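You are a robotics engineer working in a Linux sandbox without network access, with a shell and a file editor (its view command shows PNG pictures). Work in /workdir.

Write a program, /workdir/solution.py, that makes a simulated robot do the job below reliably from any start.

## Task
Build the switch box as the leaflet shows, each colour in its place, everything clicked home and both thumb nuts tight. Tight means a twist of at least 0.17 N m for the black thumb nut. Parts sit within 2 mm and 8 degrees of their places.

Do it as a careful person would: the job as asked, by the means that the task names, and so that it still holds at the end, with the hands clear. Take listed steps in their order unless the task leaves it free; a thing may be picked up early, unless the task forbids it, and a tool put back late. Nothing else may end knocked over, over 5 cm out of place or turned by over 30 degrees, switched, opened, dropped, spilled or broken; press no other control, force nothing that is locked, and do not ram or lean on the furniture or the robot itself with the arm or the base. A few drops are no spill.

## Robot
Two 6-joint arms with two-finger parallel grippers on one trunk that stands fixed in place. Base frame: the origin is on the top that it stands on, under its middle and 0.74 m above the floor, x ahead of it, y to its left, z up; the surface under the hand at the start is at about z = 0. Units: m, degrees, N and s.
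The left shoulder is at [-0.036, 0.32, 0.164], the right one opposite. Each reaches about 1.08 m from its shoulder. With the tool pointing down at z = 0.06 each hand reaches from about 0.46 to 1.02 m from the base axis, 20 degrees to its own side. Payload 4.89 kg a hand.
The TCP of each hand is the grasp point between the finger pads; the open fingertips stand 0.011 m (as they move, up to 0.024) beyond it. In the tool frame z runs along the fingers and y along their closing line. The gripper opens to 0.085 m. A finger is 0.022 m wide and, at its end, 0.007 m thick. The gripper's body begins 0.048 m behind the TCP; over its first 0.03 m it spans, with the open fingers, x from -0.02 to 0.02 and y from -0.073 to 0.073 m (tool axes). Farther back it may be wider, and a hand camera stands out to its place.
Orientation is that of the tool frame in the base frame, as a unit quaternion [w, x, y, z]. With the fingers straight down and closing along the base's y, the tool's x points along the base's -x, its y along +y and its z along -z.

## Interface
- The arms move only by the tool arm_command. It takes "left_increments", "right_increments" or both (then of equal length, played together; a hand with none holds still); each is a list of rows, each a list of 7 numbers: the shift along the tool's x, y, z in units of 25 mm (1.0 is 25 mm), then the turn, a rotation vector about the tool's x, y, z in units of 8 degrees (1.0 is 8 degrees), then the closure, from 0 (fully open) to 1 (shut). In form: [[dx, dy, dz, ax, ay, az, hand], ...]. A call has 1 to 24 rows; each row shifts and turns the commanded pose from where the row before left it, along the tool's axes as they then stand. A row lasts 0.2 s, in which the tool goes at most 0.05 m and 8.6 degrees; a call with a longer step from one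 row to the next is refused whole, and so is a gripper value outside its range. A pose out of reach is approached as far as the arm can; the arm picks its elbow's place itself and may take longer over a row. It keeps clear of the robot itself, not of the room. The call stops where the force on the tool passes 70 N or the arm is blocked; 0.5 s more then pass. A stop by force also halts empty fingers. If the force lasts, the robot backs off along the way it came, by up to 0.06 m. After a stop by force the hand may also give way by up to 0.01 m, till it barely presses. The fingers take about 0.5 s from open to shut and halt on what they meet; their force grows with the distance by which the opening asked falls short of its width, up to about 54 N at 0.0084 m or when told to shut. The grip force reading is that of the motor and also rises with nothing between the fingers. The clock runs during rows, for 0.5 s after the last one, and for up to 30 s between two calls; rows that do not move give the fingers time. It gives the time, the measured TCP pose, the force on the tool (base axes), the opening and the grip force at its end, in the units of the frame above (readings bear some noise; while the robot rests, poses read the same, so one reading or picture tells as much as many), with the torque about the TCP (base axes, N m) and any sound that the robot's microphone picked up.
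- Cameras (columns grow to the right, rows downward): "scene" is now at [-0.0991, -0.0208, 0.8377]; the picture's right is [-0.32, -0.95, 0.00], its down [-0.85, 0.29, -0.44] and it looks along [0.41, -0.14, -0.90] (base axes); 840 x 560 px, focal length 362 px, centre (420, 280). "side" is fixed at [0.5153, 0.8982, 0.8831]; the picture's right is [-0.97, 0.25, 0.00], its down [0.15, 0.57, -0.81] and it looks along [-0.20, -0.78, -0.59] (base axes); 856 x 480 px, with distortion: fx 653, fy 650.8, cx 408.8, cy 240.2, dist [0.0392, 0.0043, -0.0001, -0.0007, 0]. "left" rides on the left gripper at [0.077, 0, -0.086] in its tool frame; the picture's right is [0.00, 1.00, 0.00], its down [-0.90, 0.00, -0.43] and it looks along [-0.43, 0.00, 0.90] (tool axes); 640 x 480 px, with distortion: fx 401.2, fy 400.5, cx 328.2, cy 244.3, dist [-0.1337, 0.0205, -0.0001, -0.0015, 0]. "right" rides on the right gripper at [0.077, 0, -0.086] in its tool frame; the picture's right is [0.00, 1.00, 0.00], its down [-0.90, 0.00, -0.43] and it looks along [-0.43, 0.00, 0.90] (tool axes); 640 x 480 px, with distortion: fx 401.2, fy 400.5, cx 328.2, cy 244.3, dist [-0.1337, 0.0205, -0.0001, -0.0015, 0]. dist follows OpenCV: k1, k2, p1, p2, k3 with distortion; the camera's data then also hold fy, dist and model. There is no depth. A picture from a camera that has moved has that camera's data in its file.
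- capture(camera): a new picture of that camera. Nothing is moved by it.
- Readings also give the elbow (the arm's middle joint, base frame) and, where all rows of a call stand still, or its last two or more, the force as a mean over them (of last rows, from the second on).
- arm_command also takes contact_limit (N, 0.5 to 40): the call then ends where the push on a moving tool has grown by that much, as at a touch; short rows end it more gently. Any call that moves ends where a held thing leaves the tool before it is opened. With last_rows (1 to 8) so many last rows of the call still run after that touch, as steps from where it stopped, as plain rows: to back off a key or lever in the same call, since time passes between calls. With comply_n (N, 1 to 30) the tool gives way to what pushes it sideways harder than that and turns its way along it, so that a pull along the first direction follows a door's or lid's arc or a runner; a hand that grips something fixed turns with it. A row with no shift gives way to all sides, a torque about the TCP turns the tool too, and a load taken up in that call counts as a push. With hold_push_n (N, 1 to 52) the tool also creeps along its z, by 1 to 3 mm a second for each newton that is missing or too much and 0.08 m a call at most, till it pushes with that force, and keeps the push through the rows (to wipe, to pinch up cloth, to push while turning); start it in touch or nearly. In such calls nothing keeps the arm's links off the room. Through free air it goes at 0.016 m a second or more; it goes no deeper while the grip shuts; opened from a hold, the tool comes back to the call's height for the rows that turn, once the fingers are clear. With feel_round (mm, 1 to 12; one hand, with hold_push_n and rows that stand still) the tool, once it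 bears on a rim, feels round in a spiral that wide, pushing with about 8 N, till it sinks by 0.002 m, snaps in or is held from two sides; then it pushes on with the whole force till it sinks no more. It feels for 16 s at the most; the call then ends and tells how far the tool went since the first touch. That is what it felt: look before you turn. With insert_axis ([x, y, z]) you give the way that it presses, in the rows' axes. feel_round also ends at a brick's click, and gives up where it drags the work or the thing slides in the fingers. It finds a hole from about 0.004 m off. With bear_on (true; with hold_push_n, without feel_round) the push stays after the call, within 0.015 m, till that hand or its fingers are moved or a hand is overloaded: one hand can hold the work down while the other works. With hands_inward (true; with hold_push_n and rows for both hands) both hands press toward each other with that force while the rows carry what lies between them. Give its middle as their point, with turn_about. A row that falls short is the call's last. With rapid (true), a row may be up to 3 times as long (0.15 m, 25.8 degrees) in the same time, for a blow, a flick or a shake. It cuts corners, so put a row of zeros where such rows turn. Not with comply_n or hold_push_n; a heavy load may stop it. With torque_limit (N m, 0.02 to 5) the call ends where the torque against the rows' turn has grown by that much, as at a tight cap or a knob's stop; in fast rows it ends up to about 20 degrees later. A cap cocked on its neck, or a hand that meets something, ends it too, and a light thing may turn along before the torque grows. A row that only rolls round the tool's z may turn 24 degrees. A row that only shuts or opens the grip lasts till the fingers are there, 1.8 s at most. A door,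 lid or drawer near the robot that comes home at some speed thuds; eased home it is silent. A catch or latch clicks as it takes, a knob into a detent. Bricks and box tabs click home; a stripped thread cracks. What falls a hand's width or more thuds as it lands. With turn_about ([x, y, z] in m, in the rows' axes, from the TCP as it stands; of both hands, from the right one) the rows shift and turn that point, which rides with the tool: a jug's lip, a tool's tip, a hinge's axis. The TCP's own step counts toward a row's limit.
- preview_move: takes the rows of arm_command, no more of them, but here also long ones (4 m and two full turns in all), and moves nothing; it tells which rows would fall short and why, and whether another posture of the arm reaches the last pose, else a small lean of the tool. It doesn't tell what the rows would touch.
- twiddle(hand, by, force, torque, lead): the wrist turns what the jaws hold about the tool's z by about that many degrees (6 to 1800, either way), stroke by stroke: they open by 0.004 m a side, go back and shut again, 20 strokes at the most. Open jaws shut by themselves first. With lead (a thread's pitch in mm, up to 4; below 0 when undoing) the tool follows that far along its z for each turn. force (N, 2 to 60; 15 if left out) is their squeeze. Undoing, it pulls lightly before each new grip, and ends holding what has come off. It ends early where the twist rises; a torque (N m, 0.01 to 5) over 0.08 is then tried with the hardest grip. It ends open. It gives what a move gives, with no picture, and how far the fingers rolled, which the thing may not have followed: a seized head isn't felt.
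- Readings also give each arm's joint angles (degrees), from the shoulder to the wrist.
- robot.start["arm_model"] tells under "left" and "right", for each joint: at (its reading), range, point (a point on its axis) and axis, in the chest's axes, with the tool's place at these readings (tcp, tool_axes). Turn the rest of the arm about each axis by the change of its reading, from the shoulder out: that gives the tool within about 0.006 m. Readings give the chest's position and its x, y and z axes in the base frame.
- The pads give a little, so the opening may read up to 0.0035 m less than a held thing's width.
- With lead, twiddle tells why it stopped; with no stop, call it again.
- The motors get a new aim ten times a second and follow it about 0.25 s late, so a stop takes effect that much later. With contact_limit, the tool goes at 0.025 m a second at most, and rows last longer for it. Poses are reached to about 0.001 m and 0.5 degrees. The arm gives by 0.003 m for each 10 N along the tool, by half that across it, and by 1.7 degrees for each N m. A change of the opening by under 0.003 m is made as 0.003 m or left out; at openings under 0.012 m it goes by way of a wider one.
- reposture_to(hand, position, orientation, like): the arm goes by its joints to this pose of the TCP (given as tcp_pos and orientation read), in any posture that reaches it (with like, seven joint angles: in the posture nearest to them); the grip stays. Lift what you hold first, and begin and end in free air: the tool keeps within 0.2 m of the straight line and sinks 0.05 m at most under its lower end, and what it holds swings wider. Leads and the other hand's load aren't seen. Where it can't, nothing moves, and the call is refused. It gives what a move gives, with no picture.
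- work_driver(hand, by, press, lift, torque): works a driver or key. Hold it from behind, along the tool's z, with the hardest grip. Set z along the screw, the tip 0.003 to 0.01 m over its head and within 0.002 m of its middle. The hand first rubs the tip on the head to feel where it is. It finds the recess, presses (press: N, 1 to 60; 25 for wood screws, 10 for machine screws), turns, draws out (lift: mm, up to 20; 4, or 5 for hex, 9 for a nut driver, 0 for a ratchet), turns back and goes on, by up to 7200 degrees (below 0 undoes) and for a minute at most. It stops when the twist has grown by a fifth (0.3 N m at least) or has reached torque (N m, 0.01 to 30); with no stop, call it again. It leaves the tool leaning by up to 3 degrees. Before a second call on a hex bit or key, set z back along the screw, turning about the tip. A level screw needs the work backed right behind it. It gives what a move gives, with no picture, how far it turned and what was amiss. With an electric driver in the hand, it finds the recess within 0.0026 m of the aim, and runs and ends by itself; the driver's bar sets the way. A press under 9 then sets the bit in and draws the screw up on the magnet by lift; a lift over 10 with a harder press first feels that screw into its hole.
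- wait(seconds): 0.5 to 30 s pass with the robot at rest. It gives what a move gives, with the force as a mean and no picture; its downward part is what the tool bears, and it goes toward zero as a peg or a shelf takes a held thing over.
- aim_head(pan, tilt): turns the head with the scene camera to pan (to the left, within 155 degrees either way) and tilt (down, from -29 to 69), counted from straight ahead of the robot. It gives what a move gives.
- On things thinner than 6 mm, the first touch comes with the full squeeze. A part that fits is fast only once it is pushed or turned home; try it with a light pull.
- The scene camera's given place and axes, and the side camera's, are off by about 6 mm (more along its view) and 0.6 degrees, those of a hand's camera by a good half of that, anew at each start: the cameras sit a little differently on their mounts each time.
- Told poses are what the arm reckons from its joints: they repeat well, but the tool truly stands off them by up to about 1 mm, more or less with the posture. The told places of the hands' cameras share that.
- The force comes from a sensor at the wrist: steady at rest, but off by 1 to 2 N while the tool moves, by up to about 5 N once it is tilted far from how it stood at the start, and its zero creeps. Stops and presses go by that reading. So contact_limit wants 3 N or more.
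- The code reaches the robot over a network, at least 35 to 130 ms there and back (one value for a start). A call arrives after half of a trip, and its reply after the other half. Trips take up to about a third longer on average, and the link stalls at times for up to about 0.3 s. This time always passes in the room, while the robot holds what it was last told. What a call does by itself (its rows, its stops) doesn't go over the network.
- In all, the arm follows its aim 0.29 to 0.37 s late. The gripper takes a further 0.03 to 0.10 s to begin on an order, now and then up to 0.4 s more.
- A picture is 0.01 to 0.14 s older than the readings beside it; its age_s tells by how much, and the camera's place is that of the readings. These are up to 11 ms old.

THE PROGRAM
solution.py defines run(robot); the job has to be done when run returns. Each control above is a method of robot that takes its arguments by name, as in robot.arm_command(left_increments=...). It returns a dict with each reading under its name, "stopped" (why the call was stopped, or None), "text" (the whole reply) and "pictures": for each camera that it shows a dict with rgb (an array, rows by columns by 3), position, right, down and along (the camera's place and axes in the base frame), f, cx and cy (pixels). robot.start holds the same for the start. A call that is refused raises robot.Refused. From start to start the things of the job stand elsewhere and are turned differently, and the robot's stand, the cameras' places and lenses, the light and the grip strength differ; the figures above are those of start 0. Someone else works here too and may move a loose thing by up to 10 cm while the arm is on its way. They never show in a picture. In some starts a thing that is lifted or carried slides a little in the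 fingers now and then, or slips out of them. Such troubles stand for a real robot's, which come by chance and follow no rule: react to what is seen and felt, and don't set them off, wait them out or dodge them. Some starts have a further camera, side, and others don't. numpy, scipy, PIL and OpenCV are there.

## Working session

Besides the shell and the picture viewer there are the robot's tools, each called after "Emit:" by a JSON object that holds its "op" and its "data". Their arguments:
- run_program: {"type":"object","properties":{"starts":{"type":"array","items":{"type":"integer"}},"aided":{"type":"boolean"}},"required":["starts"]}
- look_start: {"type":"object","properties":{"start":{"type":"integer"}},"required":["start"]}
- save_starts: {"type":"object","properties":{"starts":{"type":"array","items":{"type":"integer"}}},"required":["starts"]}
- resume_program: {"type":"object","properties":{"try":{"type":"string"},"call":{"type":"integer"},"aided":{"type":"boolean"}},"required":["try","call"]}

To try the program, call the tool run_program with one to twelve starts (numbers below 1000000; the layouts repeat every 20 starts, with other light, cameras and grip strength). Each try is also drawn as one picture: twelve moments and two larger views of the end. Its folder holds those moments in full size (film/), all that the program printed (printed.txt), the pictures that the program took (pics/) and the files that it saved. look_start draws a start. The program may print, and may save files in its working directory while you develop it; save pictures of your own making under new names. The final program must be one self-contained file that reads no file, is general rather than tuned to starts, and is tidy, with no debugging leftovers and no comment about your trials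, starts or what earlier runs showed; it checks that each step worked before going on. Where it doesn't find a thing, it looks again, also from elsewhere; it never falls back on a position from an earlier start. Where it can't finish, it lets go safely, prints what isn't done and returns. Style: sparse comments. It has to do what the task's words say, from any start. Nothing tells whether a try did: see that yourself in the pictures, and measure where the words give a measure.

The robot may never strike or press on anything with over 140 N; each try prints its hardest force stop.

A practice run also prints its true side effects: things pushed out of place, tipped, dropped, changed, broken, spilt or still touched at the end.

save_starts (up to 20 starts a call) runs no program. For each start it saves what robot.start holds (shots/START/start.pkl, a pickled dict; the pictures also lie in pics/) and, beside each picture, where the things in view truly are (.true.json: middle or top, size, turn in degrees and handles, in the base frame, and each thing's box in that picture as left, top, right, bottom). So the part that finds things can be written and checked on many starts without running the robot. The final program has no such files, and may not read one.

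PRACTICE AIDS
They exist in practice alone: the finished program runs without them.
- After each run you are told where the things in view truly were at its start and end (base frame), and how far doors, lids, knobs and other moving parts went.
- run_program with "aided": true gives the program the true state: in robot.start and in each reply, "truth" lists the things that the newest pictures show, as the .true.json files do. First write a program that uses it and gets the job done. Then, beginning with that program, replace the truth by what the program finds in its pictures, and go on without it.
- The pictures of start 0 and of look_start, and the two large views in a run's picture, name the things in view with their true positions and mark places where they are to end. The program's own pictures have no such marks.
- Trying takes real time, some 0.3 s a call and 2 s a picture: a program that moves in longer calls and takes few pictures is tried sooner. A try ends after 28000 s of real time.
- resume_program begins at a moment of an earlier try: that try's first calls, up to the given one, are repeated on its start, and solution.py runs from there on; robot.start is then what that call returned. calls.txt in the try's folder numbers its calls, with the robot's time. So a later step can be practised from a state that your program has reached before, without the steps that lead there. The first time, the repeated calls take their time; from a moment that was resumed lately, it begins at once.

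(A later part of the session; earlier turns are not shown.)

```bash
cd /workdir; cat src/i_job.py
```

```text
# ---------------------------------------------------------------- the job

PECKS = [(0, 0), (0, 0), (0.45, 0), (-0.45, 0), (0, 0.45), (0, -0.45), (0.45, 0.45), (-0.45, -0.45), (0.45, -0.45), (-0.45, 0.45),
         (0.95, 0), (-0.95, 0), (0, 0.95), (0, -0.95)]
# For pressing each kind home: the opening of the fingers and the height of the face that they bear on (mm).
PRESSES = {'fuse': (0, 12.2), 'relay': (0, 24.7), 'meter': (21, 3.5), 'rocker': (16.4, 2), 'lamp': (0, 11.5)}
TIGHT = 0.17
HELD = (2.5, 0.5, 2.5, 2.5, 6, 2)


class Assembler(Planner):
    """The steps of the leaflet."""

    def holder(self, thing):
        return next((hand for hand in self.hands if hand.load is thing), None)

    def in_opening(self, thing):
        off = (thing.T - self.home(thing))[:3, 3] / MM
        return thing is not self.cover and norm(off[:2]) < 3 and off[2] < FITS[thing.kind].entry + 1 and thing.T[2, 2] > 0.95

    def gauge(self, hand, views, parents=None, slack=0.4, spread=HELD):
        """Measure how the load sits in the hand; the parents give the tool's pose for each view."""
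        thing = hand.load
        parents = parents or [hand.pose] * len(views)
        sights = [(view, thing.shape, parent, view.screens + self.clutter()) for view, parent in zip(views, parents)]
        results = [fit(sights, thing.grip, np.multiply(spread, k), wide, np.array(slack)) for k, wide in ((0.4, 0), (1, 14), (2, 30))]
        merit, grip = max(((share * resemblance(sights, T) ** 0.5 * bias, T) for (T, share), bias in zip(results, (1, 0.97, 0.85))), key=lambda f: f[0])
        if merit > 0.15:
            thing.grip = squared(thing, grip, Y)
        return merit

    def sight(self, hand, thing, then=()):
        """Find a thing again in a close picture, which is returned; else search for it."""
        view = self.look(hand, thing.centre + thing.shape.radius * RING, 0.2 + 0.8 * thing.shape.radius, opening=0.085, then=then)
        if not (view and (self.locate(thing, [view], 0.03) or self.locate(thing, [view], 0.13))):
            return self.search(thing)
        if thing.kind == 'meter' and reads_upright([view], thing.T) < 0:
            thing.T = thing.T @ frame(turn(Z, 180))
        return view

    def pick_up(self, thing):
        """Look closely, look again from just above, and lift the thing, unless it stands in its opening."""
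        if thing.T is None:
            self.search(thing)
        view = None
        for _ in range(12):
            if self.in_opening(thing):
                return None
            pick = self.any_pick(thing)
            way = (pick.hand, thing.T @ inv(pick.grip)) if pick else next(self.drags(thing), None)
            if way is None:
                raise Trouble('no way to grip it')
            hand, T = way[:2]
            if view is None or view.hand is not hand:
                view = self.sight(hand, thing, [backed(T, 0.045), T])
                continue
            if pick is None:
                self.drag(thing, *way)
            else:
                self.travel(hand, backed(T, 0.045), pick.opening, [T], 1)
                if self.confirm(thing, view, hand.picture()) and (pick := self.adjusted(thing, pick)):
                    return self.grasp(thing, pick)
            view = None
        raise Trouble('it could not be sighted')

    def drag(self, thing, hand, T, shift):
        self.travel(hand, backed(T, 0.045), 0.0, [T, moved(T, shift)], 1)
        hand.settle(moved(T, 0.008 * Z), step=0.005, contact_limit=5)
        hand.line(moved(T, -0.004 * Z), 0.001, contact_limit=3)
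        hand.rise(-0.0015)
        hand.line(moved(hand.aim, shift), 0.004)
        hand.rise(0.005)
        hand.line(backed(hand.aim, 0.04))
        thing.T = moved(thing.T, shift)

    def confirm(self, thing, first, last):
        """Check that a thing has stayed where it was, and fit it to both pictures."""
        clutter = self.clutter(thing, self.tray)
        merit, T = refine([last], thing.shape, thing.T, FIXED if thing is self.cover else LEVEL, clutter)
        if merit < 0.2 or norm(apply(T, thing.shape.middle) - thing.centre) > 0.004:
            return False
        steady = refine([first, last], thing.shape, thing.T, (1.5, 1.5, 1, 1, 1, 3), clutter, 0.5)
        loose = refine([first, last], thing.shape, thing.T, LOOSE, clutter, 0.5)
        lowest = apply(thing.T, thing.shape.points)[:, 2].min()
        thing.T = loose[1] if loose[0] > 1.1 * steady[0] else steady[1]
        if thing.kind == 'meter' and reads_upright([first, last], thing.T) < 0:
            thing.T = thing.T @ frame(turn(Z, 180))
            return False
        low, ray = apply(thing.T, thing.shape.points)[:, 2].min(), last.eye - thing.centre
        thing.T = moved(thing.T, max(-low, 0) * ray / ray[2])
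        return abs(low - lowest) < 0.006

    def adjusted(self, thing, pick):
        """The same pick after a small change of the thing's pose, drawn back as far as the floor asks."""
        if thing.round:
            thing.T = squared(thing, thing.T, (pick.hand.pose @ pick.grip)[:3, 1])
        solid = self.obstacles(thing) + TABLE
        for back in (0, 0.0003, 0.0006, 0.001, 0.0015):
            T = backed(thing.T @ inv(pick.grip), back)
            if (gripper(pick.width) + gripper(pick.opening)).room(T, solid)[0] > 0.0001:
                return pick._replace(grip=inv(T) @ thing.T)
        return None

    def grasp(self, thing, pick):
        hand, T = pick.hand, thing.T @ inv(pick.grip)
        hand.settle(backed(T, 0.03))
        hand.line(backed(T, 0.006), 0.005, contact_limit=5)
        hand.settle(T, step=0.002, contact_limit=4)
        if norm(hand.pose[:3, 3] - T[:3, 3]) < 0.003 and abs(hand.grip(0) - pick.width + 0.001) < 0.003:
            hand.take(thing, thing.T)
            thing.grip = centred(thing, thing.grip)
            hand.rise(0.012, 0.004)
            hand.rise(0.04)
            return hand
        hand.grip(pick.opening)
        hand.line(backed(hand.aim, 0.05))
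        raise Trouble('the grip missed')

    def hand_over(self, giver, thing):
        """Pass the thing to the other hand in the grip that it is set in with; tells whether that can be done."""
        taker, width = giver.other, FITS[thing.kind].width * MM
        found = self.meeting(giver, thing, thing.grip, giver.width, 0.0)
        if not found:
            return False
        T, final = found
        self.travel(giver, T)
        self.travel(taker, backed(T @ thing.grip @ inv(final), 0.05), width + 0.012, rest=1, together=True)
        self.gauge(giver, [giver.picture(), taker.picture()], slack=[0.5, 2.5])
        seen = giver.pose @ thing.grip
        T = seen @ inv(final)
        if thing.round:
            T = squared(thing, seen, (taker.pose @ final)[:3, 1]) @ inv(final)
        back = np.clip(0.001 - room_between(thing, thing.grip[None], giver.width, inv(T) @ seen)[0], 0, 1)
        if back > 0.0025 or angle(T[:3, :3], taker.pose[:3, :3]) > 25:
            return False
        T = backed(T, back)
        taker.settle(backed(T, 0.02))
        taker.settle(T, step=0.003, contact_limit=4)
        if norm(taker.pose[:3, 3] - T[:3, 3]) > 0.0025 or abs(taker.grip(0) - width + 0.001) > 0.003:
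            taker.grip(width + 0.012)
            taker.line(backed(taker.aim, 0.05))
            raise Trouble('the other hand missed it')
        taker.take(thing, seen)
        thing.grip = centred(thing, thing.grip)
        giver.grip(giver.width + 0.012)
        taker.line(backed(taker.aim, 0.06), 0.02)
        return True

    def put_down(self, hand):
        thing = hand.load
        places = list(itertools.islice(self.resting_places(hand, thing), 8))
        if not places:
            raise Trouble('no room to put it down')
        T = next((T for T in places if self.handy_at(thing, T @ thing.grip)), places[0])
        self.travel(hand, moved(T, 0.045 * Z), then=[T])
        hand.line(moved(T, 0.01 * Z))
        hand.line(moved(T, -0.001 * Z), 0.002, contact_limit=3)
        self.let_go(hand, 0.012, 0.05)

    def let_go(self, hand, wider, back):
        hand.leave()
        hand.grip(min(hand.width + wider, 0.085))
        hand.line(backed(hand.aim, back))

    def fetch(self, thing):
        """Get the thing into a hand that can set it in; returns that hand, or None if it stands in its opening."""
        for _ in range(6):
            hand = self.holder(thing) or self.pick_up(thing)
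            if hand is None:
                return None
            self.gauge(hand, [hand.picture()])
            if self.suits(hand, thing):
                return hand
            if abs(hand.width - hand.span) > 0.0035 or not self.hand_over(hand, thing):
                self.put_down(hand)
        raise Trouble('no grip for setting it in')

    def seat_or_trouble(self, hand, thing):
        T = self.seat_pose(hand, thing, thing.grip) if self.suits(hand, thing) else None
        if T is None:
            raise Trouble('it sits badly in the hand')
        return T

    def side_view(self, hand, thing, T, eye):
        """The other hand's picture of the held thing over its seat, across the line of sight from the eye."""
        points = np.r_[apply(hand.pose @ thing.grip, thing.shape.boxes.corners().reshape(-1, 3)), self.home(thing)[:3, 3] + 0.01 * RING]
        ways = unit(unit(self.random.normal(size=(2500, 3)) * [1, 1, 0]) + self.random.uniform(0.3, 1.2, (2500, 1)) * Z)
        costs = 2 * abs(slant(ways, unit(eye - points.mean(0))) - 85) + 120 * ways[:, 2]
        for distance in np.array([0.19, 0.24, 0.3]) + 0.7 * thing.shape.radius:
            if view := self.look(hand.other, points, distance, ways, costs, 0.085, beside=[hand.aim, T, moved(T, 0.06 * Z)]):
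                return view
        return None

    def first_view(self, hand, thing, T):
        """A picture of the held thing and the box; the cover blocks its own hand's sight."""
        return (thing is self.cover and self.side_view(hand, thing, T, hand.eye)) or hand.picture()

    def sight_in(self, hand, thing, T):
        """Measure the held thing against the box from two sides; returns the tool pose that brings it home."""
        first = self.first_view(hand, thing, T) if thing is self.cover else None
        second = self.side_view(hand, thing, T, first.eye if first else hand.eye)
        views = [view for view in (first or hand.picture(), second) if view]
        bases = [self.register(view) for view in views]
        if bases[0][1] < 0.4:
            self.track(views[0])
            raise Trouble('the box is not clear to see')
        views, bases = zip(*[(view, base) for view, (base, share) in zip(views, bases) if share > 0.4])
        self.set_base(bases[0])
        spread = HELD if views[0].hand is hand else (3, 3, 3, 1, 2, 1)
        self.gauge(hand, views, [base @ inv(bases[0]) @ hand.pose for base in bases], 0.2, spread)
        return self.seat_or_trouble(hand, thing)

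    def left_to_go(self, hand, T):
        return (hand.pose[2, 3] - T[2, 3]) / MM

    def enter(self, hand, thing, T, rim):
        """Lower the thing past a rim so high above its seat, trying close by if it stands on it; tells whether it went in."""
        for dx, dy in PECKS:
            hand.settle(moved(T, self.chassis.T[:3, :3] @ (dx, dy, rim + 1.5) * MM))
            hand.zero = hand.force
            hand.rise(-5.5 * MM, 0.001, contact_limit=3.5)
            if self.left_to_go(hand, T) < rim - 2.2 or thing.kind in ('fuse', 'relay') and self.yields(hand):
                return True
            self.ease(hand)
            hand.rise(0.003)
        return False

    def yields(self, hand):
        """Whether the held thing sinks under a moderate push, as it does into spring contacts but not on a rim."""
        hand.push(6 * Z)
        height = hand.pose[2, 3]
        hand.push(10 * Z)
        return height - hand.pose[2, 3] > 0.0005

    def bear_down(self, hand, most, lowest, sways=0):
        """Push straight down in small steps until something snaps or the tool is that low; sway a little once the push is hard."""
        snaps, sides = self.snaps, list(4 * RING[np.arange(sways) * 5 % 12])
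        for _ in range(16 + sways):
            force, way = hand.force - hand.zero, hand.pose[2, 3] - lowest
            if self.snaps > snaps or way < 0.0002 or force[2] > most - 2 and not sides:
                break
            if force[2] < 4:
                hand.rise(-min(0.004, way + 0.0002), 0.002)
            elif force[2] > 33 and sides:
                hand.push(np.r_[0.8 * (sides.pop() - force)[:2], min(3, most - force[2])])
            else:
                hand.push(np.r_[-0.7 * force[:2], min(10, most - force[2])])
        force = hand.force[2] - hand.zero[2]
        self.ease(hand)
        return force

    def ease(self, hand):
        hand.line(hand.pose)

    def insert(self, hand, thing):
        """Bring the held thing into its opening, push it as far as the fingers can go with it, and let go."""
        way = FITS[thing.kind]
        T = self.seat_or_trouble(hand, thing)
        high = moved(T, (STUD * MM + 0.012 - apply(self.home(thing), thing.shape.points)[:, 2].min()) * Z)
        self.travel(hand, high, then=[T], rest=1)
        self.track(view := self.first_view(hand, thing, T))
        self.gauge(hand, [view if view.hand is hand else hand.picture()])
        T = self.seat_or_trouble(hand, thing)
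        if angle(T[:3, :3], hand.pose[:3, :3]) > 10 or norm((T - high)[:2, 3]) > 0.003:
            self.travel(hand, moved(T, (high - T)[2, 3] * Z), then=[T])
        for _ in range(2):
            hand.line(moved(T, (way.entry + (21 if thing is self.cover else 9)) * MM * Z), 0.005, 1, contact_limit=6)
            T = self.sight_in(hand, thing, T)
            for up in (7, 4):
                hand.settle(moved(T, (way.entry + up) * MM * Z), step=0.01, contact_limit=5)
            if self.enter(hand, thing, T, way.entry):
                break
        else:
            hand.rise(0.05)
            raise Trouble('it does not go in')
        if thing.kind in ('cover', 'nut'):
            hand.rise((way.stop - 1 - self.left_to_go(hand, T)) * MM, 0.002, contact_limit=6)
        else:
            self.bear_down(hand, 32, T[2, 3] + (way.stop or -1.5) * MM)
        if thing is self.cover and self.left_to_go(hand, T) > 1.6:
            rim = self.left_to_go(hand, T)
            hand.rise(0.002)
            if not self.enter(hand, thing, T, rim):
                hand.rise(0.09)
                raise Trouble('it does not go down')
        hand.leave()
        hand.grip(hand.width + (0.0045 if thing.kind == 'fuse' else 0.008))

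    def come_over(self, thing):
        """Bring an empty hand above a thing that stands in its opening; returns that hand."""
        for hand, grip in itertools.product(self.hands[::-1 if self.setbacks % 2 else 1], final_grips(thing)):
            if (T := self.seat_pose(hand, thing, grip)) is not None:
                self.travel(hand, moved(T, 0.045 * Z), FITS[thing.kind].width * MM + 0.01, [T], 1)
                offset = inv(self.home(thing)) @ thing.T
                self.track(hand.picture())
                thing.T = self.home(thing) @ offset
                return hand
        raise Trouble('out of reach')

    def press(self, hand, thing):
        """Press a thing that stands in its opening with the fingertips; tells whether it bears the full push at its final height."""
        opening, top = PRESSES[thing.kind]
        home = self.home(thing)
        above = max(thing.T[2, 3] - home[2, 3], 0.002) + 0.004
        T = frame(axes(hand.pose[:3, 1], -Z), home[:3, 3] + (top * MM + tip(opening * MM)) * Z)
        hand.rise(T[2, 3] + above - hand.pose[2, 3], 0.01, contact_limit=6 if hand.pose[2, 3] > T[2, 3] + above else 40)
        hand.grip(opening * MM)
        hand.settle(moved(T, above * Z))
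        hand.zero = hand.force
        force = self.bear_down(hand, 50, T[2, 3] - 0.003, 9)
        left = self.left_to_go(hand, T)
        thing.T = moved(home, left * MM * Z)
        return force > 40 and -2 < left < 1.2

    def over_stud(self, hand, nut, above):
        """Set the open fingers round the nut, upright and in line with its stud."""
        T, share = self.register(hand.picture())
        if share > 0.4:
            self.set_base(T)
        height = above + FITS['nut'].tips * MM + tip(FITS['nut'].width * MM)
        hand.settle(frame(axes(hand.pose[:3, 1], -Z), self.home(nut)[:3, 3] + height * Z), step=0.01, contact_limit=6)
        nut.T = moved(self.home(nut), above * Z)

    def twiddle(self, hand, by):
        """Turn the nut stroke by stroke; returns how far it sank and whether it met resistance."""
        before = hand.pose[2, 3]
        stopped = self.call('twiddle', hand=hand.name, by=by, force=15, lead=np.copysign(0.8, by), torque=0.08)
        hand.aim, hand.opening = hand.pose, hand.width
        return before - hand.pose[2, 3], stopped

    def twist(self, hand, readings):
        """The torque about the upright, as a mean at rest."""
        values = []
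        for _ in range(readings):
            self.call('wait', seconds=0.5)
            values.append(hand.read('moment')[2])
        return np.mean(values)

    def tighten(self, hand, nut):
        """One stroke with the full grip and a light push that keeps the box from turning; returns the twist reached."""
        self.over_stud(hand, nut, 0)
        start, zero, twist = hand.aim, self.twist(hand, 8), 0.0
        hand.zero = hand.force
        hand.grip(0)
        for _ in range(13):
            hand.push(np.clip(0.8 * (6 * Z - hand.force + hand.zero), -3, 5))
            hand.line(hand.aim @ frame(turn(Z, 8)))
            now = self.twist(hand, 2) - zero
            twist = max(twist, self.twist(hand, 8) - zero if now > 0.2 else 0)
            if twist > TIGHT + 0.11 or hand.pose[2, 3] < start[2, 3] - 0.003:
                break
        hand.grip(hand.width + 0.01)
        hand.line(start)
        return twist

    def screw_down(self, hand, nut):
        """Run the nut down its stud and tighten it."""
        self.make_room(hand, hand.linkage.inverse(hand.pose @ np.array([frame(turn(Z, a)) for a in range(-90, 120, 30)])), hand.body())
        above = max(nut.T[2, 3] - self.home(nut)[2, 3], 0)
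        for _ in range(8):
            self.over_stud(hand, nut, above)
            sunk, stopped = self.twiddle(hand, 900)
            above = max(above - sunk, 0)
            if stopped and above > 0.002:
                above -= self.twiddle(hand, -360)[0]
            elif stopped:
                return any(self.tighten(hand, nut) > TIGHT + 0.06 for _ in range(3))
        return False

    def set_in(self, thing):
        hand = self.fetch(thing)
        snaps, found = self.snaps, hand is None
        if found:
            hand = self.come_over(thing)
        else:
            self.insert(hand, thing)
        if thing.kind == 'nut':
            home = self.screw_down(hand, thing)
        else:
            home = thing is self.cover or self.snaps > snaps or self.press(hand, thing) and found or self.snaps > snaps
        hand.settle(moved(hand.pose, 0.055 * Z), rest=1)
        if not home:
            raise Trouble('it is not home')
        thing.placed, thing.T = True, self.home(thing)

    def recover(self, thing):
        """Get clear after a setback and make sure where things are."""
        for hand in self.hands:
            self.draw_back(hand)
        if self.holder(thing) and self.setbacks % 2 == 0:
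            self.put_down(self.holder(thing))
        elif self.setbacks % 4 == 0:
            self.take_stock(thorough=True)
        elif thing.T is not None and not self.holder(thing):
            drop = apply(thing.T, thing.shape.points)[:, 2].min() - floor([t for t in self.stands() if t is not thing], thing.centre)
            if drop > 0.01 or self.in_opening(thing):
                thing.T = moved(thing.T, -max(drop, 0) * Z * (not self.in_opening(thing)))
                self.search(thing)

    def persist(self, name, step, recover):
        """Try a step until it works; tells whether it did."""
        for self.setbacks in range(10):
            try:
                if self.setbacks:
                    recover()
                step()
                return True
            except Trouble as trouble:
                print(f'{name}: {trouble}')
        return False

    def begin(self):
        for hand in self.hands:
            x, _, z = hand.aim[:3, 3]
            hand.rise(max(0.33 - z, 0))
            hand.line(moved(hand.aim, min(0.52 - x, 0) * X))
        self.take_stock()

    def finish(self):
        for hand in self.hands:
            if hand.load:
                self.put_down(hand)
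        self.park()

    def build(self):
        steps = [*self.parts[:5], self.cover, *self.parts[5:]]
        if self.chassis.T is not None or self.persist('survey', self.begin, self.park):
            for thing in steps:
                if not self.persist(thing.name, lambda: self.set_in(thing), lambda: self.recover(thing)):
                    break
        self.persist('clearing away', self.finish, self.park)
        left = [thing.name for thing in steps if not thing.placed]
        print('Not done: ' + ', '.join(left) if left else 'The switch box is built.')


def run(robot):
    Assembler(robot).build()
```

```bash
cd /workdir; cat src/a_core.py src/b_kin.py src/c_shapes.py
```

```text
import collections
import functools
import itertools

import cv2
import numpy as np
from scipy import fft, ndimage
from scipy.spatial import ConvexHull
from scipy.spatial.transform import Rotation

X, Y, Z = np.eye(3)
MM = 0.001
DOWN = np.diag([-1.0, 1.0, -1.0])


class Trouble(Exception):
    """A step did not work; it may be tried again."""


# ---------------------------------------------------------------- geometry

def unit(v):
    v = np.asarray(v, float)
    return v / np.maximum(np.linalg.norm(v, axis=-1, keepdims=True), 1e-12)


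def norm(v):
    return np.linalg.norm(v, axis=-1)


def cross(a, b):
    a, b = np.asarray(a, float), np.asarray(b, float)
    return a[..., [1, 2, 0]] * b[..., [2, 0, 1]] - a[..., [2, 0, 1]] * b[..., [1, 2, 0]]


def dot(a, b):
    return (a * b).sum(-1)


def expm(v):
    return cv2.Rodrigues(np.asarray(v, float))[0]


def logm(R):
    return Rotation.from_matrix(R).as_rotvec()


def turn(axis, deg):
    return expm(unit(axis) * np.radians(deg))


def angle(Ra, Rb):
    return np.degrees(np.arccos(np.clip(((Ra * Rb).sum((-1, -2)) - 1) / 2, -1, 1)))


def frame(R=np.eye(3), p=(0, 0, 0)):
    T = np.zeros((*max(np.shape(R)[:-2], np.shape(p)[:-1]), 4, 4))
    T[..., :3, :3], T[..., :3, 3], T[..., 3, 3] = R, p, 1
    return T


def inv(T):
    return np.linalg.inv(T)


def apply(T, points):
    return np.asarray(points, float) @ T[:3, :3].T + T[:3, 3]


def moved(T, shift):
    return frame(T[..., :3, :3], T[..., :3, 3] + shift)


def backed(T, by):
    return moved(T, -by * T[..., :3, 2])


def axes(y, z):
    z = unit(z)
    x = unit(cross(y, z))
    return np.stack([x, cross(z, x), z + 0 * x], -1)


def slant(a, b):
    return np.degrees(np.arccos(np.clip(dot(a, b), -1, 1)))


def heading(T):
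    return np.degrees(np.arctan2(T[1, 0], T[0, 0]))


def flat(x, y, yaw, z=0.0):
    return frame(turn(Z, yaw), (x, y, z))


class Boxes:
    """Oriented boxes: centres, axes (as columns) and half sizes."""

    def __init__(self, c=(), R=(), h=()):
        self.c = np.reshape(c, (-1, 3))
        self.R = np.reshape(R, (-1, 3, 3))
        self.h = np.reshape(h, (-1, 3))

    @staticmethod
    def spans(rows):
        """From rows of x0, x1, y0, y1, z0, z1 in millimetres."""
        r = np.reshape(rows, (-1, 3, 2)) * MM
        return Boxes(r.mean(2), np.tile(np.eye(3), (len(r), 1, 1)), abs(r[..., 1] - r[..., 0]) / 2)

    def __add__(self, other):
        return Boxes(np.r_[self.c, other.c], np.r_[self.R, other.R], np.r_[self.h, other.h])

    def __getitem__(self, which):
        return Boxes(self.c[which], self.R[which], self.h[which])

    def __len__(self):
        return len(self.c)

    def at(self, T):
        """Copies at one or more poses, pose by pose."""
        T = np.reshape(T, (-1, 4, 4))
        c = np.einsum('tij,bj->tbi', T[:, :3, :3], self.c) + T[:, None, :3, 3]
        return Boxes(c, T[:, None, :3, :3] @ self.R, np.tile(self.h, (len(T), 1)))

    def grown(self, by):
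        return Boxes(self.c, self.R, self.h + by)

    def widened(self, by):
        return self.grown(by * (abs(self.R[:, 2]) < 0.9))

    def reach(self):
        return np.einsum('bij,bj->bi', abs(self.R), self.h)

    def corners(self):
        signs = np.array(list(itertools.product((-1, 1), repeat=3)))
        return self.c[:, None] + np.einsum('bij,bkj->bki', self.R, signs * self.h[:, None])

    def distance(self, points):
        """From each point to the nearest box."""
        if not len(self):
            return np.ones(np.shape(points)[:-1])
        local = np.einsum('...bi,bij->...bj', np.asarray(points)[..., None, :] - self.c, self.R)
        over = abs(local) - self.h
        return (norm(np.maximum(over, 0)) + np.minimum(over.max(-1), 0)).min(-1)

    def hide(self, eye, points):
        """Which of the points lie behind a box, seen from the eye."""
        rays = np.reshape(points, (-1, 3)) - eye
        out = np.zeros(len(rays), bool)
        if len(rays):
            way, away = unit(rays.mean(0)), self.c - eye
            cone = np.arccos(np.clip((unit(rays) @ way).min(), -1, 1)) + np.arcsin(np.minimum(norm(self.h) / norm(away), 1))
            for k in np.flatnonzero((unit(away) @ way > np.cos(np.minimum(cone, 3))) | (norm(self.h) > norm(away))):
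                slope = self.R[k].T @ rays.T + 1e-12
                middle, half = (away[k] @ self.R[k])[:, None] / slope, self.h[k][:, None] / abs(slope)
                enter = (middle - half).max(0)
                out |= (enter < (middle + half).min(0)) & (enter < 1) & (enter > 0)
        return out.reshape(np.shape(points)[:-1])

    def gaps(self, other, cap=0.03):
        """For each box a lower bound of its distance to the others; below zero where they overlap."""
        out = np.full(len(self), cap)
        if not len(other) or not len(self):
            return out
        reach = self.reach() + cap
        other = other[((other.c + other.reach() > (self.c - reach).min(0)) & (other.c - other.reach() < (self.c + reach).max(0))).all(1)]
        near = abs(self.c[:, None] - other.c) < reach[:, None] + other.reach()
        i, j = np.nonzero(near.all(-1))
        A, B = self.R[i].transpose(0, 2, 1), other.R[j].transpose(0, 2, 1)
        mixed = cross(A[:, :, None], B[:, None]).reshape(-1, 9, 3)
        ways = np.concatenate([A, B, unit(mixed)], 1)
        gap = (abs(ways @ (self.c[i] - other.c[j])[..., None]) - abs(ways @ self.R[i]) @ self.h[i][..., None]
               - abs(ways @ other.R[j]) @ other.h[j][..., None])[..., 0]
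        gap[:, 6:][norm(mixed) < 1e-3] = -1
        np.minimum.at(out, i, gap.max(1))
        return out

    def room(self, poses, others, cap=0.03):
        """The smallest gap to the others at each of the poses."""
        return self.at(poses).gaps(others, cap).reshape(-1, len(self)).min(1)


# ---------------------------------------------------------------- arm and hand models

class Linkage:
    """Closed-form kinematics of one arm, in the posture family that it starts in."""

    def __init__(self, model, chest):
        joints = [0, 1, 3, 4, 5, 6]
        point = np.array(model['point'])[joints] + chest
        across = np.array(model['axis'])[1]
        self.limits = np.array(model['range'])[joints]
        self.base = point[0]
        self.side = np.sign(self.base[1])
        self.upper, self.fore = norm(cross(point[2:4] - point[1:3], across))
        self.offset = dot(point[4] - point[0], across)
        self.link = abs(dot(point[5] - point[4], np.array(model['axis'])[5]))
        self.tool = norm(np.array(model['tcp']) + chest - point[4] - self.link * self.side * np.array(model['axis'])[5])

    def chain(self, q):
        """Tool pose, the joints' places and the axis across the arm's plane."""
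        a = np.radians(q)
        u = np.stack([np.cos(a[..., 0]), -self.side * np.sin(a[..., 0]), 0 * a[..., 0]], -1)
        n = cross(Z, u)

        def way(lean):
            return np.sin(lean)[..., None] * u + np.cos(lean)[..., None] * Z

        elbow = self.base + self.upper * way(a[..., 1])
        wrist = elbow + self.fore * way(a[..., 1] + a[..., 2])
        e = way(a[..., 1] + a[..., 2] - a[..., 3] + np.pi / 2)
        centre = wrist + self.offset * n + self.link * e
        z = np.sin(a[..., 4:5]) * cross(n, e) - self.side * np.cos(a[..., 4:5]) * n
        x = -np.cos(a[..., 5:]) * e + self.side * np.sin(a[..., 5:]) * cross(z, e)
        return frame(np.stack([x, cross(z, x), z], -1), centre + self.tool * z), elbow, wrist, centre, n

    def forward(self, q):
        return self.chain(q)[0]

    def inverse(self, T, spare=2.0):
        """Joint angles for one or more poses; NaN where out of reach."""
        x, z = T[..., :3, 0], T[..., :3, 2]
        centre = T[..., :3, 3] - self.tool * z - self.base
        with np.errstate(invalid='ignore'):
            yaw = np.arctan2(centre[..., 1], centre[..., 0]) - np.arcsin(self.offset / norm(centre[..., :2]))
            u = np.stack([np.cos(yaw), np.sin(yaw), 0 * yaw], -1)
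            n = cross(Z, u)
            e = unit(cross(z, n))
            wrist = centre - self.link * e
            out, up = dot(wrist, u), wrist[..., 2]
            bend = np.arccos((out ** 2 + up ** 2 - self.upper ** 2 - self.fore ** 2) / (2 * self.upper * self.fore))
            lean = np.arctan2(out, up) - np.arctan2(self.fore * np.sin(bend), self.upper + self.fore * np.cos(bend))
            pitch = (lean + bend + np.pi / 2 - np.arctan2(dot(e, u), e[..., 2]) + 1.3) % (2 * np.pi) - 1.3
            roll = np.arctan2(self.side * dot(x, cross(z, e)), -dot(x, e))
            q = np.degrees(np.stack([-self.side * yaw, lean, bend, pitch, np.arccos(-self.side * dot(z, n)), roll], -1))
            good = ((q > self.limits[:, 0] + spare) & (q < self.limits[:, 1] - spare)).all(-1)
            good &= (q[..., 2] > 12) & (q[..., 2] < 157) & (abs(q[..., 4] - 90) < 72) & (dot(centre, u) > 0.04)
        return np.where(good[..., None], q, np.nan)

    def balls(self, q):
        """Spheres that cover the links; also their radii and the link of each."""
        T, elbow, wrist, centre, n = self.chain(q)
        side = n * np.sign(self.offset)
        base = self.base + 0 * n
        corner = wrist + abs(self.offset) * side
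        links = [(base * [1, 1, 0] + 0.02 * Z, base * [1, 1, 0] + 0.03 * Z, 0.078, 1),
                 (base * [1, 1, 0] + 0.07 * Z, base + 0.02 * Z, 0.064, 4),
                 (base + 0.04 * side, base + 0.15 * side, 0.068, 4),
                 (base + 0.138 * side, elbow + 0.138 * side, 0.056, 12),
                 (elbow, elbow + 0.15 * side, 0.066, 5),
                 (elbow + 0.007 * side, wrist + 0.007 * side, 0.047, 12),
                 (wrist - 0.01 * side, corner, 0.047, 5),
                 (corner, centre, 0.047, 4),
                 (centre - 0.015 * T[..., :3, 2], centre + 0.1 * T[..., :3, 2], 0.044, 5)]
        places = [a[..., None, :] + np.linspace(0, 1, k)[:, None] * (b - a)[..., None, :] for a, b, _, k in links]
        counts = [link[3] for link in links]
        return np.concatenate(places, -2), np.repeat([link[2] for link in links], counts), np.repeat(range(9), counts)


def tip(width):
    """How far the fingertips stand beyond the TCP."""
    return np.sqrt(0.05715 ** 2 - (width / 2 - 0.0057) ** 2) - 0.0326


def strut(a, b, wide, thick):
    a, b = np.array([0, *a]) * MM, np.array([0, *b]) * MM
    return Boxes((a + b) / 2, axes(cross(b - a, X), b - a), (wide * MM, thick * MM, norm(b - a) / 2))


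@functools.lru_cache(256)
def gripper(width):
    """The hand in the tool frame; the first four boxes are the fingertips."""
    h, t, s = width / 2 / MM, tip(width) / MM, width / 0.085
    out = Boxes.spans([[-11, 11, k * h, k * (h + 7), t - 38, t] for k in (-1, 1)]
                      + [[-8.5, 8.5, k * (h + 7), k * (h + 13.5), t - 44, t - 6] for k in (-1, 1)]
                      + [[-13.5, 13.5, k * (h + 1), k * (h + 26 + 5 * s), t - 60, t - 45] for k in (-1, 1)])
    for k in (-1, 1):
        out += strut((k * (h + 23 + 6 * s), t - 50), (k * (62 + 5 * s), -73 - 25 * s), 14, 7.5)
        out += strut((k * (h + 7), t - 52), (k * 13, -88), 19.5, 6)
    return out + Boxes.spans([[-20, 20, -30, 30, -62, -48], [-30, 30, -44, 44, -105, -62], [-38, 38, -38, 38, -150, -95],
                              [-56, -35, -18, 18, -127, -83], [36, 99, -19, 19, -122, -82]])


MOUNT = frame(turn(Y, -25.5) @ turn(Z, 90), (0.0769, 0, -0.0858))
TABLE = Boxes.spans([-100, 800, -1500, 1500, -100, 0])
BLANKET = TABLE.grown(0.025)
MAST = (Boxes.spans([[-50, 50, -30, 30, 0, 45], [-30, 30, -50, 50, 0, 45], [-40, 40, -40, 40, 0, 75],
                     [-135, 70, -33, 33, 68, 104], [-200, -50, -70, 70, 760, 900]])
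        + Boxes((-0.085, 0, 0.45), turn(Y, -11.5), (0.028, 0.025, 0.37)))


# ---------------------------------------------------------------- shapes of the things (millimetres)

def block(x0, x1, y0, y1, z0, z1):
    return np.array(list(itertools.product((x0, x1), (y0, y1), (z0, z1))), float)


def slab(long, wide, z0, z1, x=0.0, y=0.0):
    return block(x - long / 2, x + long / 2, y - wide / 2, y + wide / 2, z0, z1)


def lathe(profile, x=0.0, y=0.0, sides=16):
    """From pairs of diameter and height."""
    a = (np.arange(sides) + 0.5) * 2 * np.pi / sides
    r = (1 + 1 / np.cos(np.pi / sides)) / 4
    return np.array([(x + d * r * np.cos(t), y + d * r * np.sin(t), z) for d, z in profile for t in a])


class Shape:
    """Convex solids, each with its material. Marks take up no room; stains have no clear edge either."""

    def __init__(self, solids, marks=(), stains=()):
        planes, edges, sides, self.spans, self.materials = [], [], [], [], []
        for k, (material, points) in enumerate([*solids, *marks, *stains]):
            hull = ConvexHull(points * MM)
            _, pick, face = np.unique(hull.equations.round(6) + 0.0, axis=0, return_index=True, return_inverse=True)
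            for i, j in itertools.product(range(len(face)), range(3)):
                if face[i] < face[hull.neighbors[i, j]] and k < len(solids) + len(marks):
                    edges.append(hull.points[np.delete(hull.simplices[i], j)])
                    sides.append(len(planes) + face[[i, hull.neighbors[i, j]]])
            self.spans.append(slice(len(planes), len(planes) + len(pick)))
            self.materials += [material] * len(pick)
            planes += list(hull.equations[pick])
        self.normals, self.offsets = np.array(planes)[:, :3], -np.array(planes)[:, 3]
        self.edges, self.sides, self.materials = np.array(edges), np.array(sides), np.array(self.materials + [''])
        self.points = np.concatenate([points for _, points in solids]) * MM
        self.boxes = Boxes.spans([np.c_[points.min(0), points.max(0)] for _, points in solids])
        self.middle = (self.points.min(0) + self.points.max(0)) / 2
        self.size = np.ptp(self.points, axis=0)
        self.radius = norm(self.points - self.middle).max()

    def cast(self, eyes, rays):
        """The face that each ray meets first, or -1."""
        room = (self.offsets[:, None] - self.normals @ np.reshape(eyes, (-1, 3)).T).astype(np.float32)
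        slope = self.normals.astype(np.float32) @ rays.T.astype(np.float32)
        slope[slope == 0] = 1e-9
        far = room / slope
        enter, leave = np.where(slope < 0, far, 0), np.where(slope > 0, far, 9)
        depth, face = np.full(len(rays), 9.0), np.full(len(rays), -1)
        for span in self.spans:
            first = enter[span].max(0)
            hit = np.flatnonzero((first < leave[span].min(0)) & (first < depth))
            depth[hit], face[hit] = first[hit], span.start + enter[span][:, hit].argmax(0)
        return face


PLATE, SOCKET, DECK, STUD, FOAM = 4.3, 14.0, 56.0, 71.5, 13.0
FUSE_X = {'blue': -10, 'red': 14, 'yellow': 38, 'brown': 62}
PANEL_X = {'red': -4, 'green': 20, 'yellow': 44, 'blue': 68}

CHASSIS = Shape([('steel', slab(250.2, 59.4, 0, PLATE)), ('dark', slab(28, 22, PLATE, SOCKET, -52)),
                 ('brown', block(-38, 68.2, 14, 19, PLATE, PLATE + 1.5))]
                + [('dark', slab(12, 26, PLATE, SOCKET, x)) for x in FUSE_X.values()]
                + [('stud', lathe([(4.8, PLATE), (4.8, STUD)], x, sides=10)) for x in (-97, 97)])
COVER = Shape([('grey', slab(220, 56, 0, DECK))],
              [('hole', slab(45.5, 26.4, DECK, DECK + 0.02, -52))]
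              + [('hole', slab(12.8, 18.8, DECK, DECK + 0.02, x, -9)) for x in PANEL_X.values()]
              + [('hole', lathe([(10, DECK), (10, DECK + 0.02)], x, 17)) for x in PANEL_X.values()]
              + [('hole', lathe([(6, DECK), (6, DECK + 0.02)], x, sides=10)) for x in (-97, 97)])
TRAY = Shape([('steel', slab(208.7, 137, 0, FOAM - 1)), ('dark', slab(203.3, 131.6, 1, FOAM))])
LEAFLET = Shape([('grey', np.r_[block(0, 2, -210, 210, 0, 0), block(148, 150, -210, 210, 257, 257)])])
RELAY = Shape([('dark', slab(22.4, 15, 0, 24.7)), ('brass', slab(6.1, 0.8, -7.3, 0, 6.05))]
              + [('brass', slab(0.8, 5, -7.3, 0, -7.05, y)) for y in (-4.2, 4.2)])
NUT = Shape([('dark', lathe([(24.7, 5.8), (24.7, 14.9), (22.6, 16)], sides=24)), ('brass', lathe([(13, 0), (13, 5.8)]))],
            [('black', lathe([(5.6, -0.02), (5.6, 16.02)], sides=10))])
METER = Shape([('dark', slab(47.7, 28.9, 0, 3.5)), ('dark', slab(45, 26, -17.3, 0))], stains=[('wine', slab(40, 21, 3.5, 3.52))])


def fuse(colour):
    return Shape([(colour, slab(4, 18.2, 0, 10.2)), (colour, slab(4.9, 18.8, 10.2, 12.2))]
                 + [('steel', np.r_[slab(0.7, 5.1, -5.4, 0, 0, y), slab(0.3, 3.4, -6.4, 0, 0, y)]) for y in (-4.65, 4.65)])


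def rocker(colour):
    key = np.array([(x, y, z) for x in (-4.9, 4.9) for y, z in ((-6.9, 2), (7.4, 2), (-7.3, 4.7), (6.6, 7.3))])
    return Shape([('dark', slab(12.3, 18.4, -14, 0)), ('dark', slab(15, 20.9, 0, 2)), (colour, key)]
                 + [('steel', slab(4.7, 0.8, -20, -14, 0, y)) for y in (-3.5, 3.5)])


def lamp(colour):
    return Shape([('dark', lathe([(8, -17.1), (9.6, -15.6), (9.6, 0)])), ('stud', lathe([(12.6, 0), (12.6, 2.1)])),
                  (colour, lathe([(10.7, 2.1), (10.7, 8.2), (8.9, 10.6), (4, 11.5)]))])


def pads(width):
    h, t = width / 2 / MM + 0.05, tip(width) / MM
    rim = [(k * (6 + 5.1 * np.cos(a)), t - 5.1 + 5.1 * np.sin(a)) for k in (-1, 1) for a in np.linspace(0, np.pi / 2, 6)]
    return Shape([(material, np.array([(x, k * (h + y), z) for x, z in rim + [(-11.1, t - 37.6), (11.1, t - 37.6)] for y in depths]))
                  for k in (-1, 1) for material, depths in (('dark', (0, 1.55)), ('grey', (1.55, 6.5)))])
```

```bash
cd /workdir; cat src/f_hand.py
```

```text
# ---------------------------------------------------------------- moving

# How the arm gives under load: each joint in rad per N m, the tool in m per N.
JOINT_GIVE, ALONG_GIVE, ACROSS_GIVE = np.repeat([0.00025, 0.002], 3), 0.0003, 0.00015


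class Hand:
    """One arm: its commanded pose, its grip and its camera."""

    def __init__(self, cell, name):
        start = cell.robot.start
        self.cell, self.name = cell, name
        self.linkage = Linkage(start['arm_model'][name], np.array(start['chest position']))
        self.aim = self.pose
        self.opening = min(self.width, 0.085)
        self.load, self.span, self.zero = None, 0.0, np.zeros(3)
        self.mount, self.mat = MOUNT, None

    def read(self, what):
        return np.array(self.cell.last[f'{self.name}_{what}'], float)

    @property
    def pose(self):
        return frame(Rotation.from_quat(np.roll(self.read('orientation'), -1)).as_matrix(), self.read('tcp_pos'))

    @property
    def width(self):
        return float(self.read('grip_width'))

    @property
    def force(self):
        return self.read('wrist_force')

    @property
    def joints(self):
        return self.read('joint angles')[[0, 1, 3, 4, 5, 6]]

    @property
    def eye(self):
        return (self.pose @ self.mount)[:3, 3]

    @property
    def other(self):
        return next(hand for hand in self.cell.hands if hand is not self)

    def body(self):
        own = gripper(self.width)
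        return own + self.load.shape.boxes.at(self.load.grip) if self.load else own

    def take(self, thing, T):
        """Count the thing at T as held by this hand."""
        self.other.load = None if self.other.load is thing else self.other.load
        self.load, self.span, thing.grip = thing, self.width, inv(self.pose) @ T

    def leave(self):
        """Count the load as standing where it is now."""
        if self.load:
            self.load.T, self.load.grip, self.load = self.pose @ self.load.grip, None, None

    def follow(self, poses, **options):
        """Play one row for each pose; returns why it was stopped, if it was."""
        closure = float(np.clip(1 - self.opening / 0.085, 0, 1))
        for first in range(0, len(poses), 24):
            chain = [self.aim, *poses[first:first + 24]]
            rows = [increment(a, b) + [closure] for a, b in zip(chain, chain[1:])]
            stopped = self.cell.call('arm_command', **{self.name + '_increments': rows}, **options)
            self.aim = self.pose if stopped else chain[-1]
            for hand in self.cell.hands:
                if hand.load and hand.width < 0.0015:
                    hand.leave()
                    raise Trouble('it slipped out of the fingers')
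            if stopped:
                return stopped
        return None

    def line(self, T, step=0.04, rest=0, **options):
        return self.follow(between(self.aim, T, step) + [T] * rest, **options)

    def rise(self, by, step=0.04, **options):
        return self.line(moved(self.aim, by * Z), step, **options)

    def rest(self, rows=2, **options):
        return self.follow([self.aim] * rows, **options)

    def settle(self, T, **options):
        """Go to T, counting from where the hand is measured to be."""
        self.aim = self.pose
        return self.line(T, **options)

    def push(self, change):
        """Shift the aim so that the force on the tool changes by so much while it is held in place."""
        q, z = self.joints, self.pose[:3, 2]
        T = self.linkage.forward(q)
        levers = (self.linkage.forward(q + 0.01 * np.eye(6)) - T)[:, :3, 3] / np.radians(0.01)
        bent = self.linkage.forward(q - np.degrees(JOINT_GIVE * (levers @ change))) @ inv(T)
        return self.line(moved(bent @ self.aim, -ACROSS_GIVE * change - (ALONG_GIVE - ACROSS_GIVE) * (change @ z) * z), 0.002)

    def grip(self, opening):
        self.opening = opening
        self.rest(1)
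        return self.width

    def screens(self, q, width):
        """The parts of the robot that may block this hand's camera."""
        out = gripper(width).grown(0.001).at(self.linkage.forward(q)) + gripper(self.other.width).at(self.other.pose) + MAST[3:]
        for hand, posture, links in ((self, q, 6), (self.other, self.other.joints, 9)):
            places, radii, link = hand.linkage.balls(posture)
            out += Boxes(places, np.tile(np.eye(3), (len(radii), 1, 1)), np.outer(radii, [0.85] * 3))[link < links]
        return out

    def picture(self):
        self.cell.call('capture', camera=self.name)
        view = View(self.cell.last['pictures'][self.name], self.pose @ self.mount)
        view.hand, view.tool, view.width = self, self.pose, self.width
        own = gripper(self.width).grown(0.001).at(self.pose)
        view.screens = own + self.screens(self.joints, self.width)[len(own):]
        view.mat = view.mat if self.mat is None else self.mat
        return view

    def calibrate(self, views):
        """Find how the camera sits on its mount from the fingertips in its pictures."""
        sights = []
        for view in views:
            h, t = view.width / 2 / MM, tip(view.width) / MM
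            knuckles = Boxes.spans([[-13, 8, k * (h + 0.6), k * (h + 20), t - 50, t - 36] for k in (-1, 1)])
            view.T = MOUNT
            sights.append((view, pads(view.width), np.eye(4), gripper(view.width)[4:].grown(-0.002) + knuckles))
        best = 0.0
        for shift in 0.0015 * np.r_[[0 * X], np.eye(3), -np.eye(3)]:
            T, share = fit(sights, frame(p=shift), (2.5, 2.5, 3.5, 0.35, 0.35, 0.35), 28, reaches=(3, 2.5, 2, 1.5, 1, 1, 1))
            if share > best:
                best, self.mount = share, inv(T) @ MOUNT
            if best > 0.75:
                break
        self.mat = mat_colour(views)
        for view in views:
            view.T, view.mat = view.tool @ self.mount, self.mat
        return best


def increment(Ta, Tb):
    step = inv(Ta) @ Tb
    return [float(v) for v in (*step[:3, 3] / 0.025, *np.degrees(logm(step[:3, :3])) / 8)]


def between(Ta, Tb, step=0.04):
    spin = logm(Ta[:3, :3].T @ Tb[:3, :3])
    shift = Tb[:3, 3] - Ta[:3, 3]
    n = max(1, int(np.ceil(max(norm(shift) / step, np.degrees(norm(spin)) / 8) - 1e-6)))
    return [frame(Ta[:3, :3] @ expm(spin * k / n), Ta[:3, 3] + shift * k / n) for k in range(1, n + 1)]


def strung(corners, step):
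    return np.concatenate([np.linspace(a, b, int(abs(b - a).max() / step) + 2) for a, b in zip(corners, corners[1:])])


def effort(q, start):
    return norm((q - start) * [1.5, 1.5, 1, 0.7, 0.7, 0.4])


PARKED = np.array([[swing, lean, bend, lean + bend, 90, 0] for swing in (-70, -105, -45, -20, 5, 30, 55, 85)
                   for lean, bend in ((-38, 96), (-30, 108), (-12, 104), (-12, 70))], float)


class Cell:
    """Both arms and what stands round them."""

    def __init__(self, robot):
        self.robot, self.last = robot, robot.start
        self.hands = [Hand(self, 'left'), Hand(self, 'right')]
        self.furniture = Boxes.spans([[400, 700, -900, 900, 0, 145], [480, 700, -400, 900, 0, 270], [660, 900, -1500, 1500, 0, 1500]])
        self.things = []
        self.random = np.random.default_rng(1)
        self.snaps = self.setbacks = 0

    def call(self, name, **arguments):
        try:
            reply = getattr(self.robot, name)(**arguments)
        except self.robot.Refused as refusal:
            raise Trouble(f'{name} was refused: {refusal}') from None
        self.last = {**self.last, **reply}
        self.snaps += any(word in line for line in reply['text'].splitlines() if line.startswith('heard') for word in ('snap', 'click'))
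        return reply.get('stopped')

    def clutter(self, *skip):
        """The boxes of all things that are not in a hand."""
        return sum((t.shape.boxes.at(t.T) for t in self.things if t.T is not None and t.grip is None and t not in skip), Boxes())

    def obstacles(self, *skip):
        return self.furniture + self.clutter(*skip)

    def arm_gap(self, hand, q, body, room):
        """Spare room of the links and of the hand against the robot's own parts, for each posture."""
        places, radii, link = hand.linkage.balls(q)
        T = hand.linkage.forward(q)
        tall = room[room.c[:, 2] + room.reach()[:, 2] > 0.04] + BLANKET + MAST
        gap = (tall.distance(places[:, link > 2]) - radii[link > 2]).min(1) - 0.012
        gap = np.minimum(gap, body.room(T, MAST) - 0.008)
        for near, far in ((link < 4, link > 5), (link == 5, link == 8)):
            apart = norm(places[:, near, None] - places[:, None, far]) - radii[near, None] - radii[far]
            gap = np.minimum(gap, apart.min((1, 2)) - 0.008)
        local = (places[:, link < 6] - T[:, None, :3, 3]) @ T[:, :3, :3]
        return np.minimum(gap, (body.distance(local) - radii[link < 6]).min(1) - 0.01)

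    def mutual_gap(self, hand, q, body, still, still_body, hands=True):
        """Spare room against the other arm in the posture still."""
        places, radii, _ = hand.linkage.balls(q)
        theirs = hand.other.linkage.balls(still)[0]
        their_boxes = still_body.at(hand.other.linkage.forward(still))
        T = hand.linkage.forward(q)
        local = (theirs - T[:, None, :3, 3]) @ T[:, :3, :3]
        gap = (norm(places[:, :, None] - theirs) - radii[:, None] - radii).min((1, 2)) - 0.025
        gap = np.minimum(gap, (their_boxes.distance(places) - radii).min(1) - 0.015)
        gap = np.minimum(gap, (body.distance(local) - radii).min(1) - 0.015)
        return np.minimum(gap, body.room(T, their_boxes) - 0.012) if hands else gap

    def free(self, hand, q, body, room, still=None):
        """Spare room for travelling through these postures."""
        gap = np.minimum(body.room(hand.linkage.forward(q), room + BLANKET) - 0.012, self.arm_gap(hand, q, body, room))
        return gap if still is None else np.minimum(gap, self.mutual_gap(hand, q, body, still, hand.other.body()))

    def route(self, hand, goal, body, tries=60):
        """Postures that lead to the goal without coming nearer to anything than the ends are."""
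        start, room, still = hand.joints, self.obstacles(), hand.other.joints
        ends = np.minimum(self.free(hand, np.array([start, goal]), body, room, still), 0) - 0.001

        def passable(corners):
            for step in (12, 2):
                q = strung(corners, step)
                fade = [np.clip(1.5 - abs(q - end).max(1) / 10, 0, 1) for end in (start, goal)]
                if (self.free(hand, q, body, room, still) < np.minimum(ends[0] * fade[0], ends[1] * fade[1])).any():
                    return False
            return True

        def raised(q, up, back=0.0):
            return hand.linkage.inverse(moved(backed(hand.linkage.forward(q), back), up * Z))

        def options():
            yield from ([], [raised((start + goal) / 2, 0.05)], [raised(start, 0, 0.05), raised(goal, 0, 0.05)],
                        [raised((start + goal) / 2, 0.15)], [raised(start, 0.08, 0.04), raised(goal, 0.08, 0.04)])
            for k in range(tries):
                spots = np.array([(start + goal) / 2] if k % 2 else [start, goal])
                spots += self.random.normal(size=spots.shape) * [1, 1, 1, 1, 0.5, 1.5] * (10 + k / 3) - [0, 10, 0, 0, 0, 0]
                yield list(raised(spots, 0))

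        return next(([*vias, goal] for vias in options() if np.isfinite(vias).all() and passable([start, *vias, goal])), None)

    def drive(self, hand, corners, rest=0):
        """Follow a path of postures with rows of the longest allowed length; tells whether the hand got there."""
        path = hand.linkage.forward(strung([hand.joints, *corners], 0.25))
        rows, last = [], hand.aim
        for before, now in zip(path, path[1:]):
            if norm(now[:3, 3] - last[:3, 3]) > 0.047 or angle(now[:3, :3], last[:3, :3]) > 8.3:
                rows.append(before)
                last = before
        hand.follow(rows + [path[-1]] * (1 + rest))
        if norm(hand.pose[:3, 3] - hand.aim[:3, 3]) > 0.002 or angle(hand.pose[:3, :3], hand.aim[:3, :3]) > 1:
            hand.rest()
            hand.aim = hand.pose
        return norm(hand.pose[:3, 3] - path[-1, :3, 3]) < 0.005 and angle(hand.pose[:3, :3], path[-1, :3, :3]) < 2

    def step_aside(self, hand, postures, body, needs=(0.05, 0.01, -0.012)):
        """Move this arm out of the way of the other one's postures."""
        start = hand.joints
        spots = sorted(PARKED + [0, 0, 0, 0, 0, np.clip(start[5], -150, 150)], key=lambda q: effort(q, start))
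        gaps = [self.mutual_gap(hand.other, postures, body, q, hand.body(), False).min() for q in spots]
        for need in needs:
            for q in [q for q, gap in zip(spots, gaps) if gap > need][:3]:
                if corners := self.route(hand, q, hand.body(), 20):
                    return self.drive(hand, corners)
        return False

    def make_room(self, hand, postures, body):
        other = hand.other
        if self.mutual_gap(hand, postures, body, other.joints, other.body()).min() < 0.005:
            self.step_aside(other, postures, body)

    def travel(self, hand, T, opening=None, then=(), rest=0, together=False):
        """Go to T by a clear way; unless they work together, the other arm makes room, also for the poses that come then."""
        postures = hand.linkage.inverse(np.array([T, *then]))
        if not np.isfinite(postures).all():
            raise Trouble('out of reach')
        body = hand.body() if opening is None else hand.body() + gripper(opening)
        if not together:
            self.make_room(hand, postures, body)
        for attempt in range(3):
            if corners := self.route(hand, postures[0], body, 60 if attempt or together else 4):
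                hand.opening = hand.opening if opening is None else opening
                if self.drive(hand, corners, rest):
                    return
            elif not together:
                self.step_aside(hand.other, np.r_[strung([hand.joints, postures[0]], 8), postures], body, (0.05 + 0.07 * attempt, 0.01, -0.012))
        raise Trouble('no clear way')

    def draw_back(self, hand):
        """Leave close quarters along the fingers or straight up."""
        body, room, still = hand.body(), self.obstacles(), hand.other.joints
        if self.free(hand, hand.joints[None], body, room, still)[0] < 0:
            ways = np.array([backed(hand.pose, 0.05), moved(hand.pose, 0.05 * Z)])
            ways = ways[np.isfinite(hand.linkage.inverse(ways)[:, 0]) & (ways[:, 2, 3] > hand.pose[2, 3] - 0.02)]
            if len(ways):
                hand.line(ways[0], 0.01, contact_limit=12)

    def park(self):
        for hand in self.hands:
            self.draw_back(hand)
        for hand in self.hands:
            self.step_aside(hand, hand.other.joints[None], hand.other.body())
```

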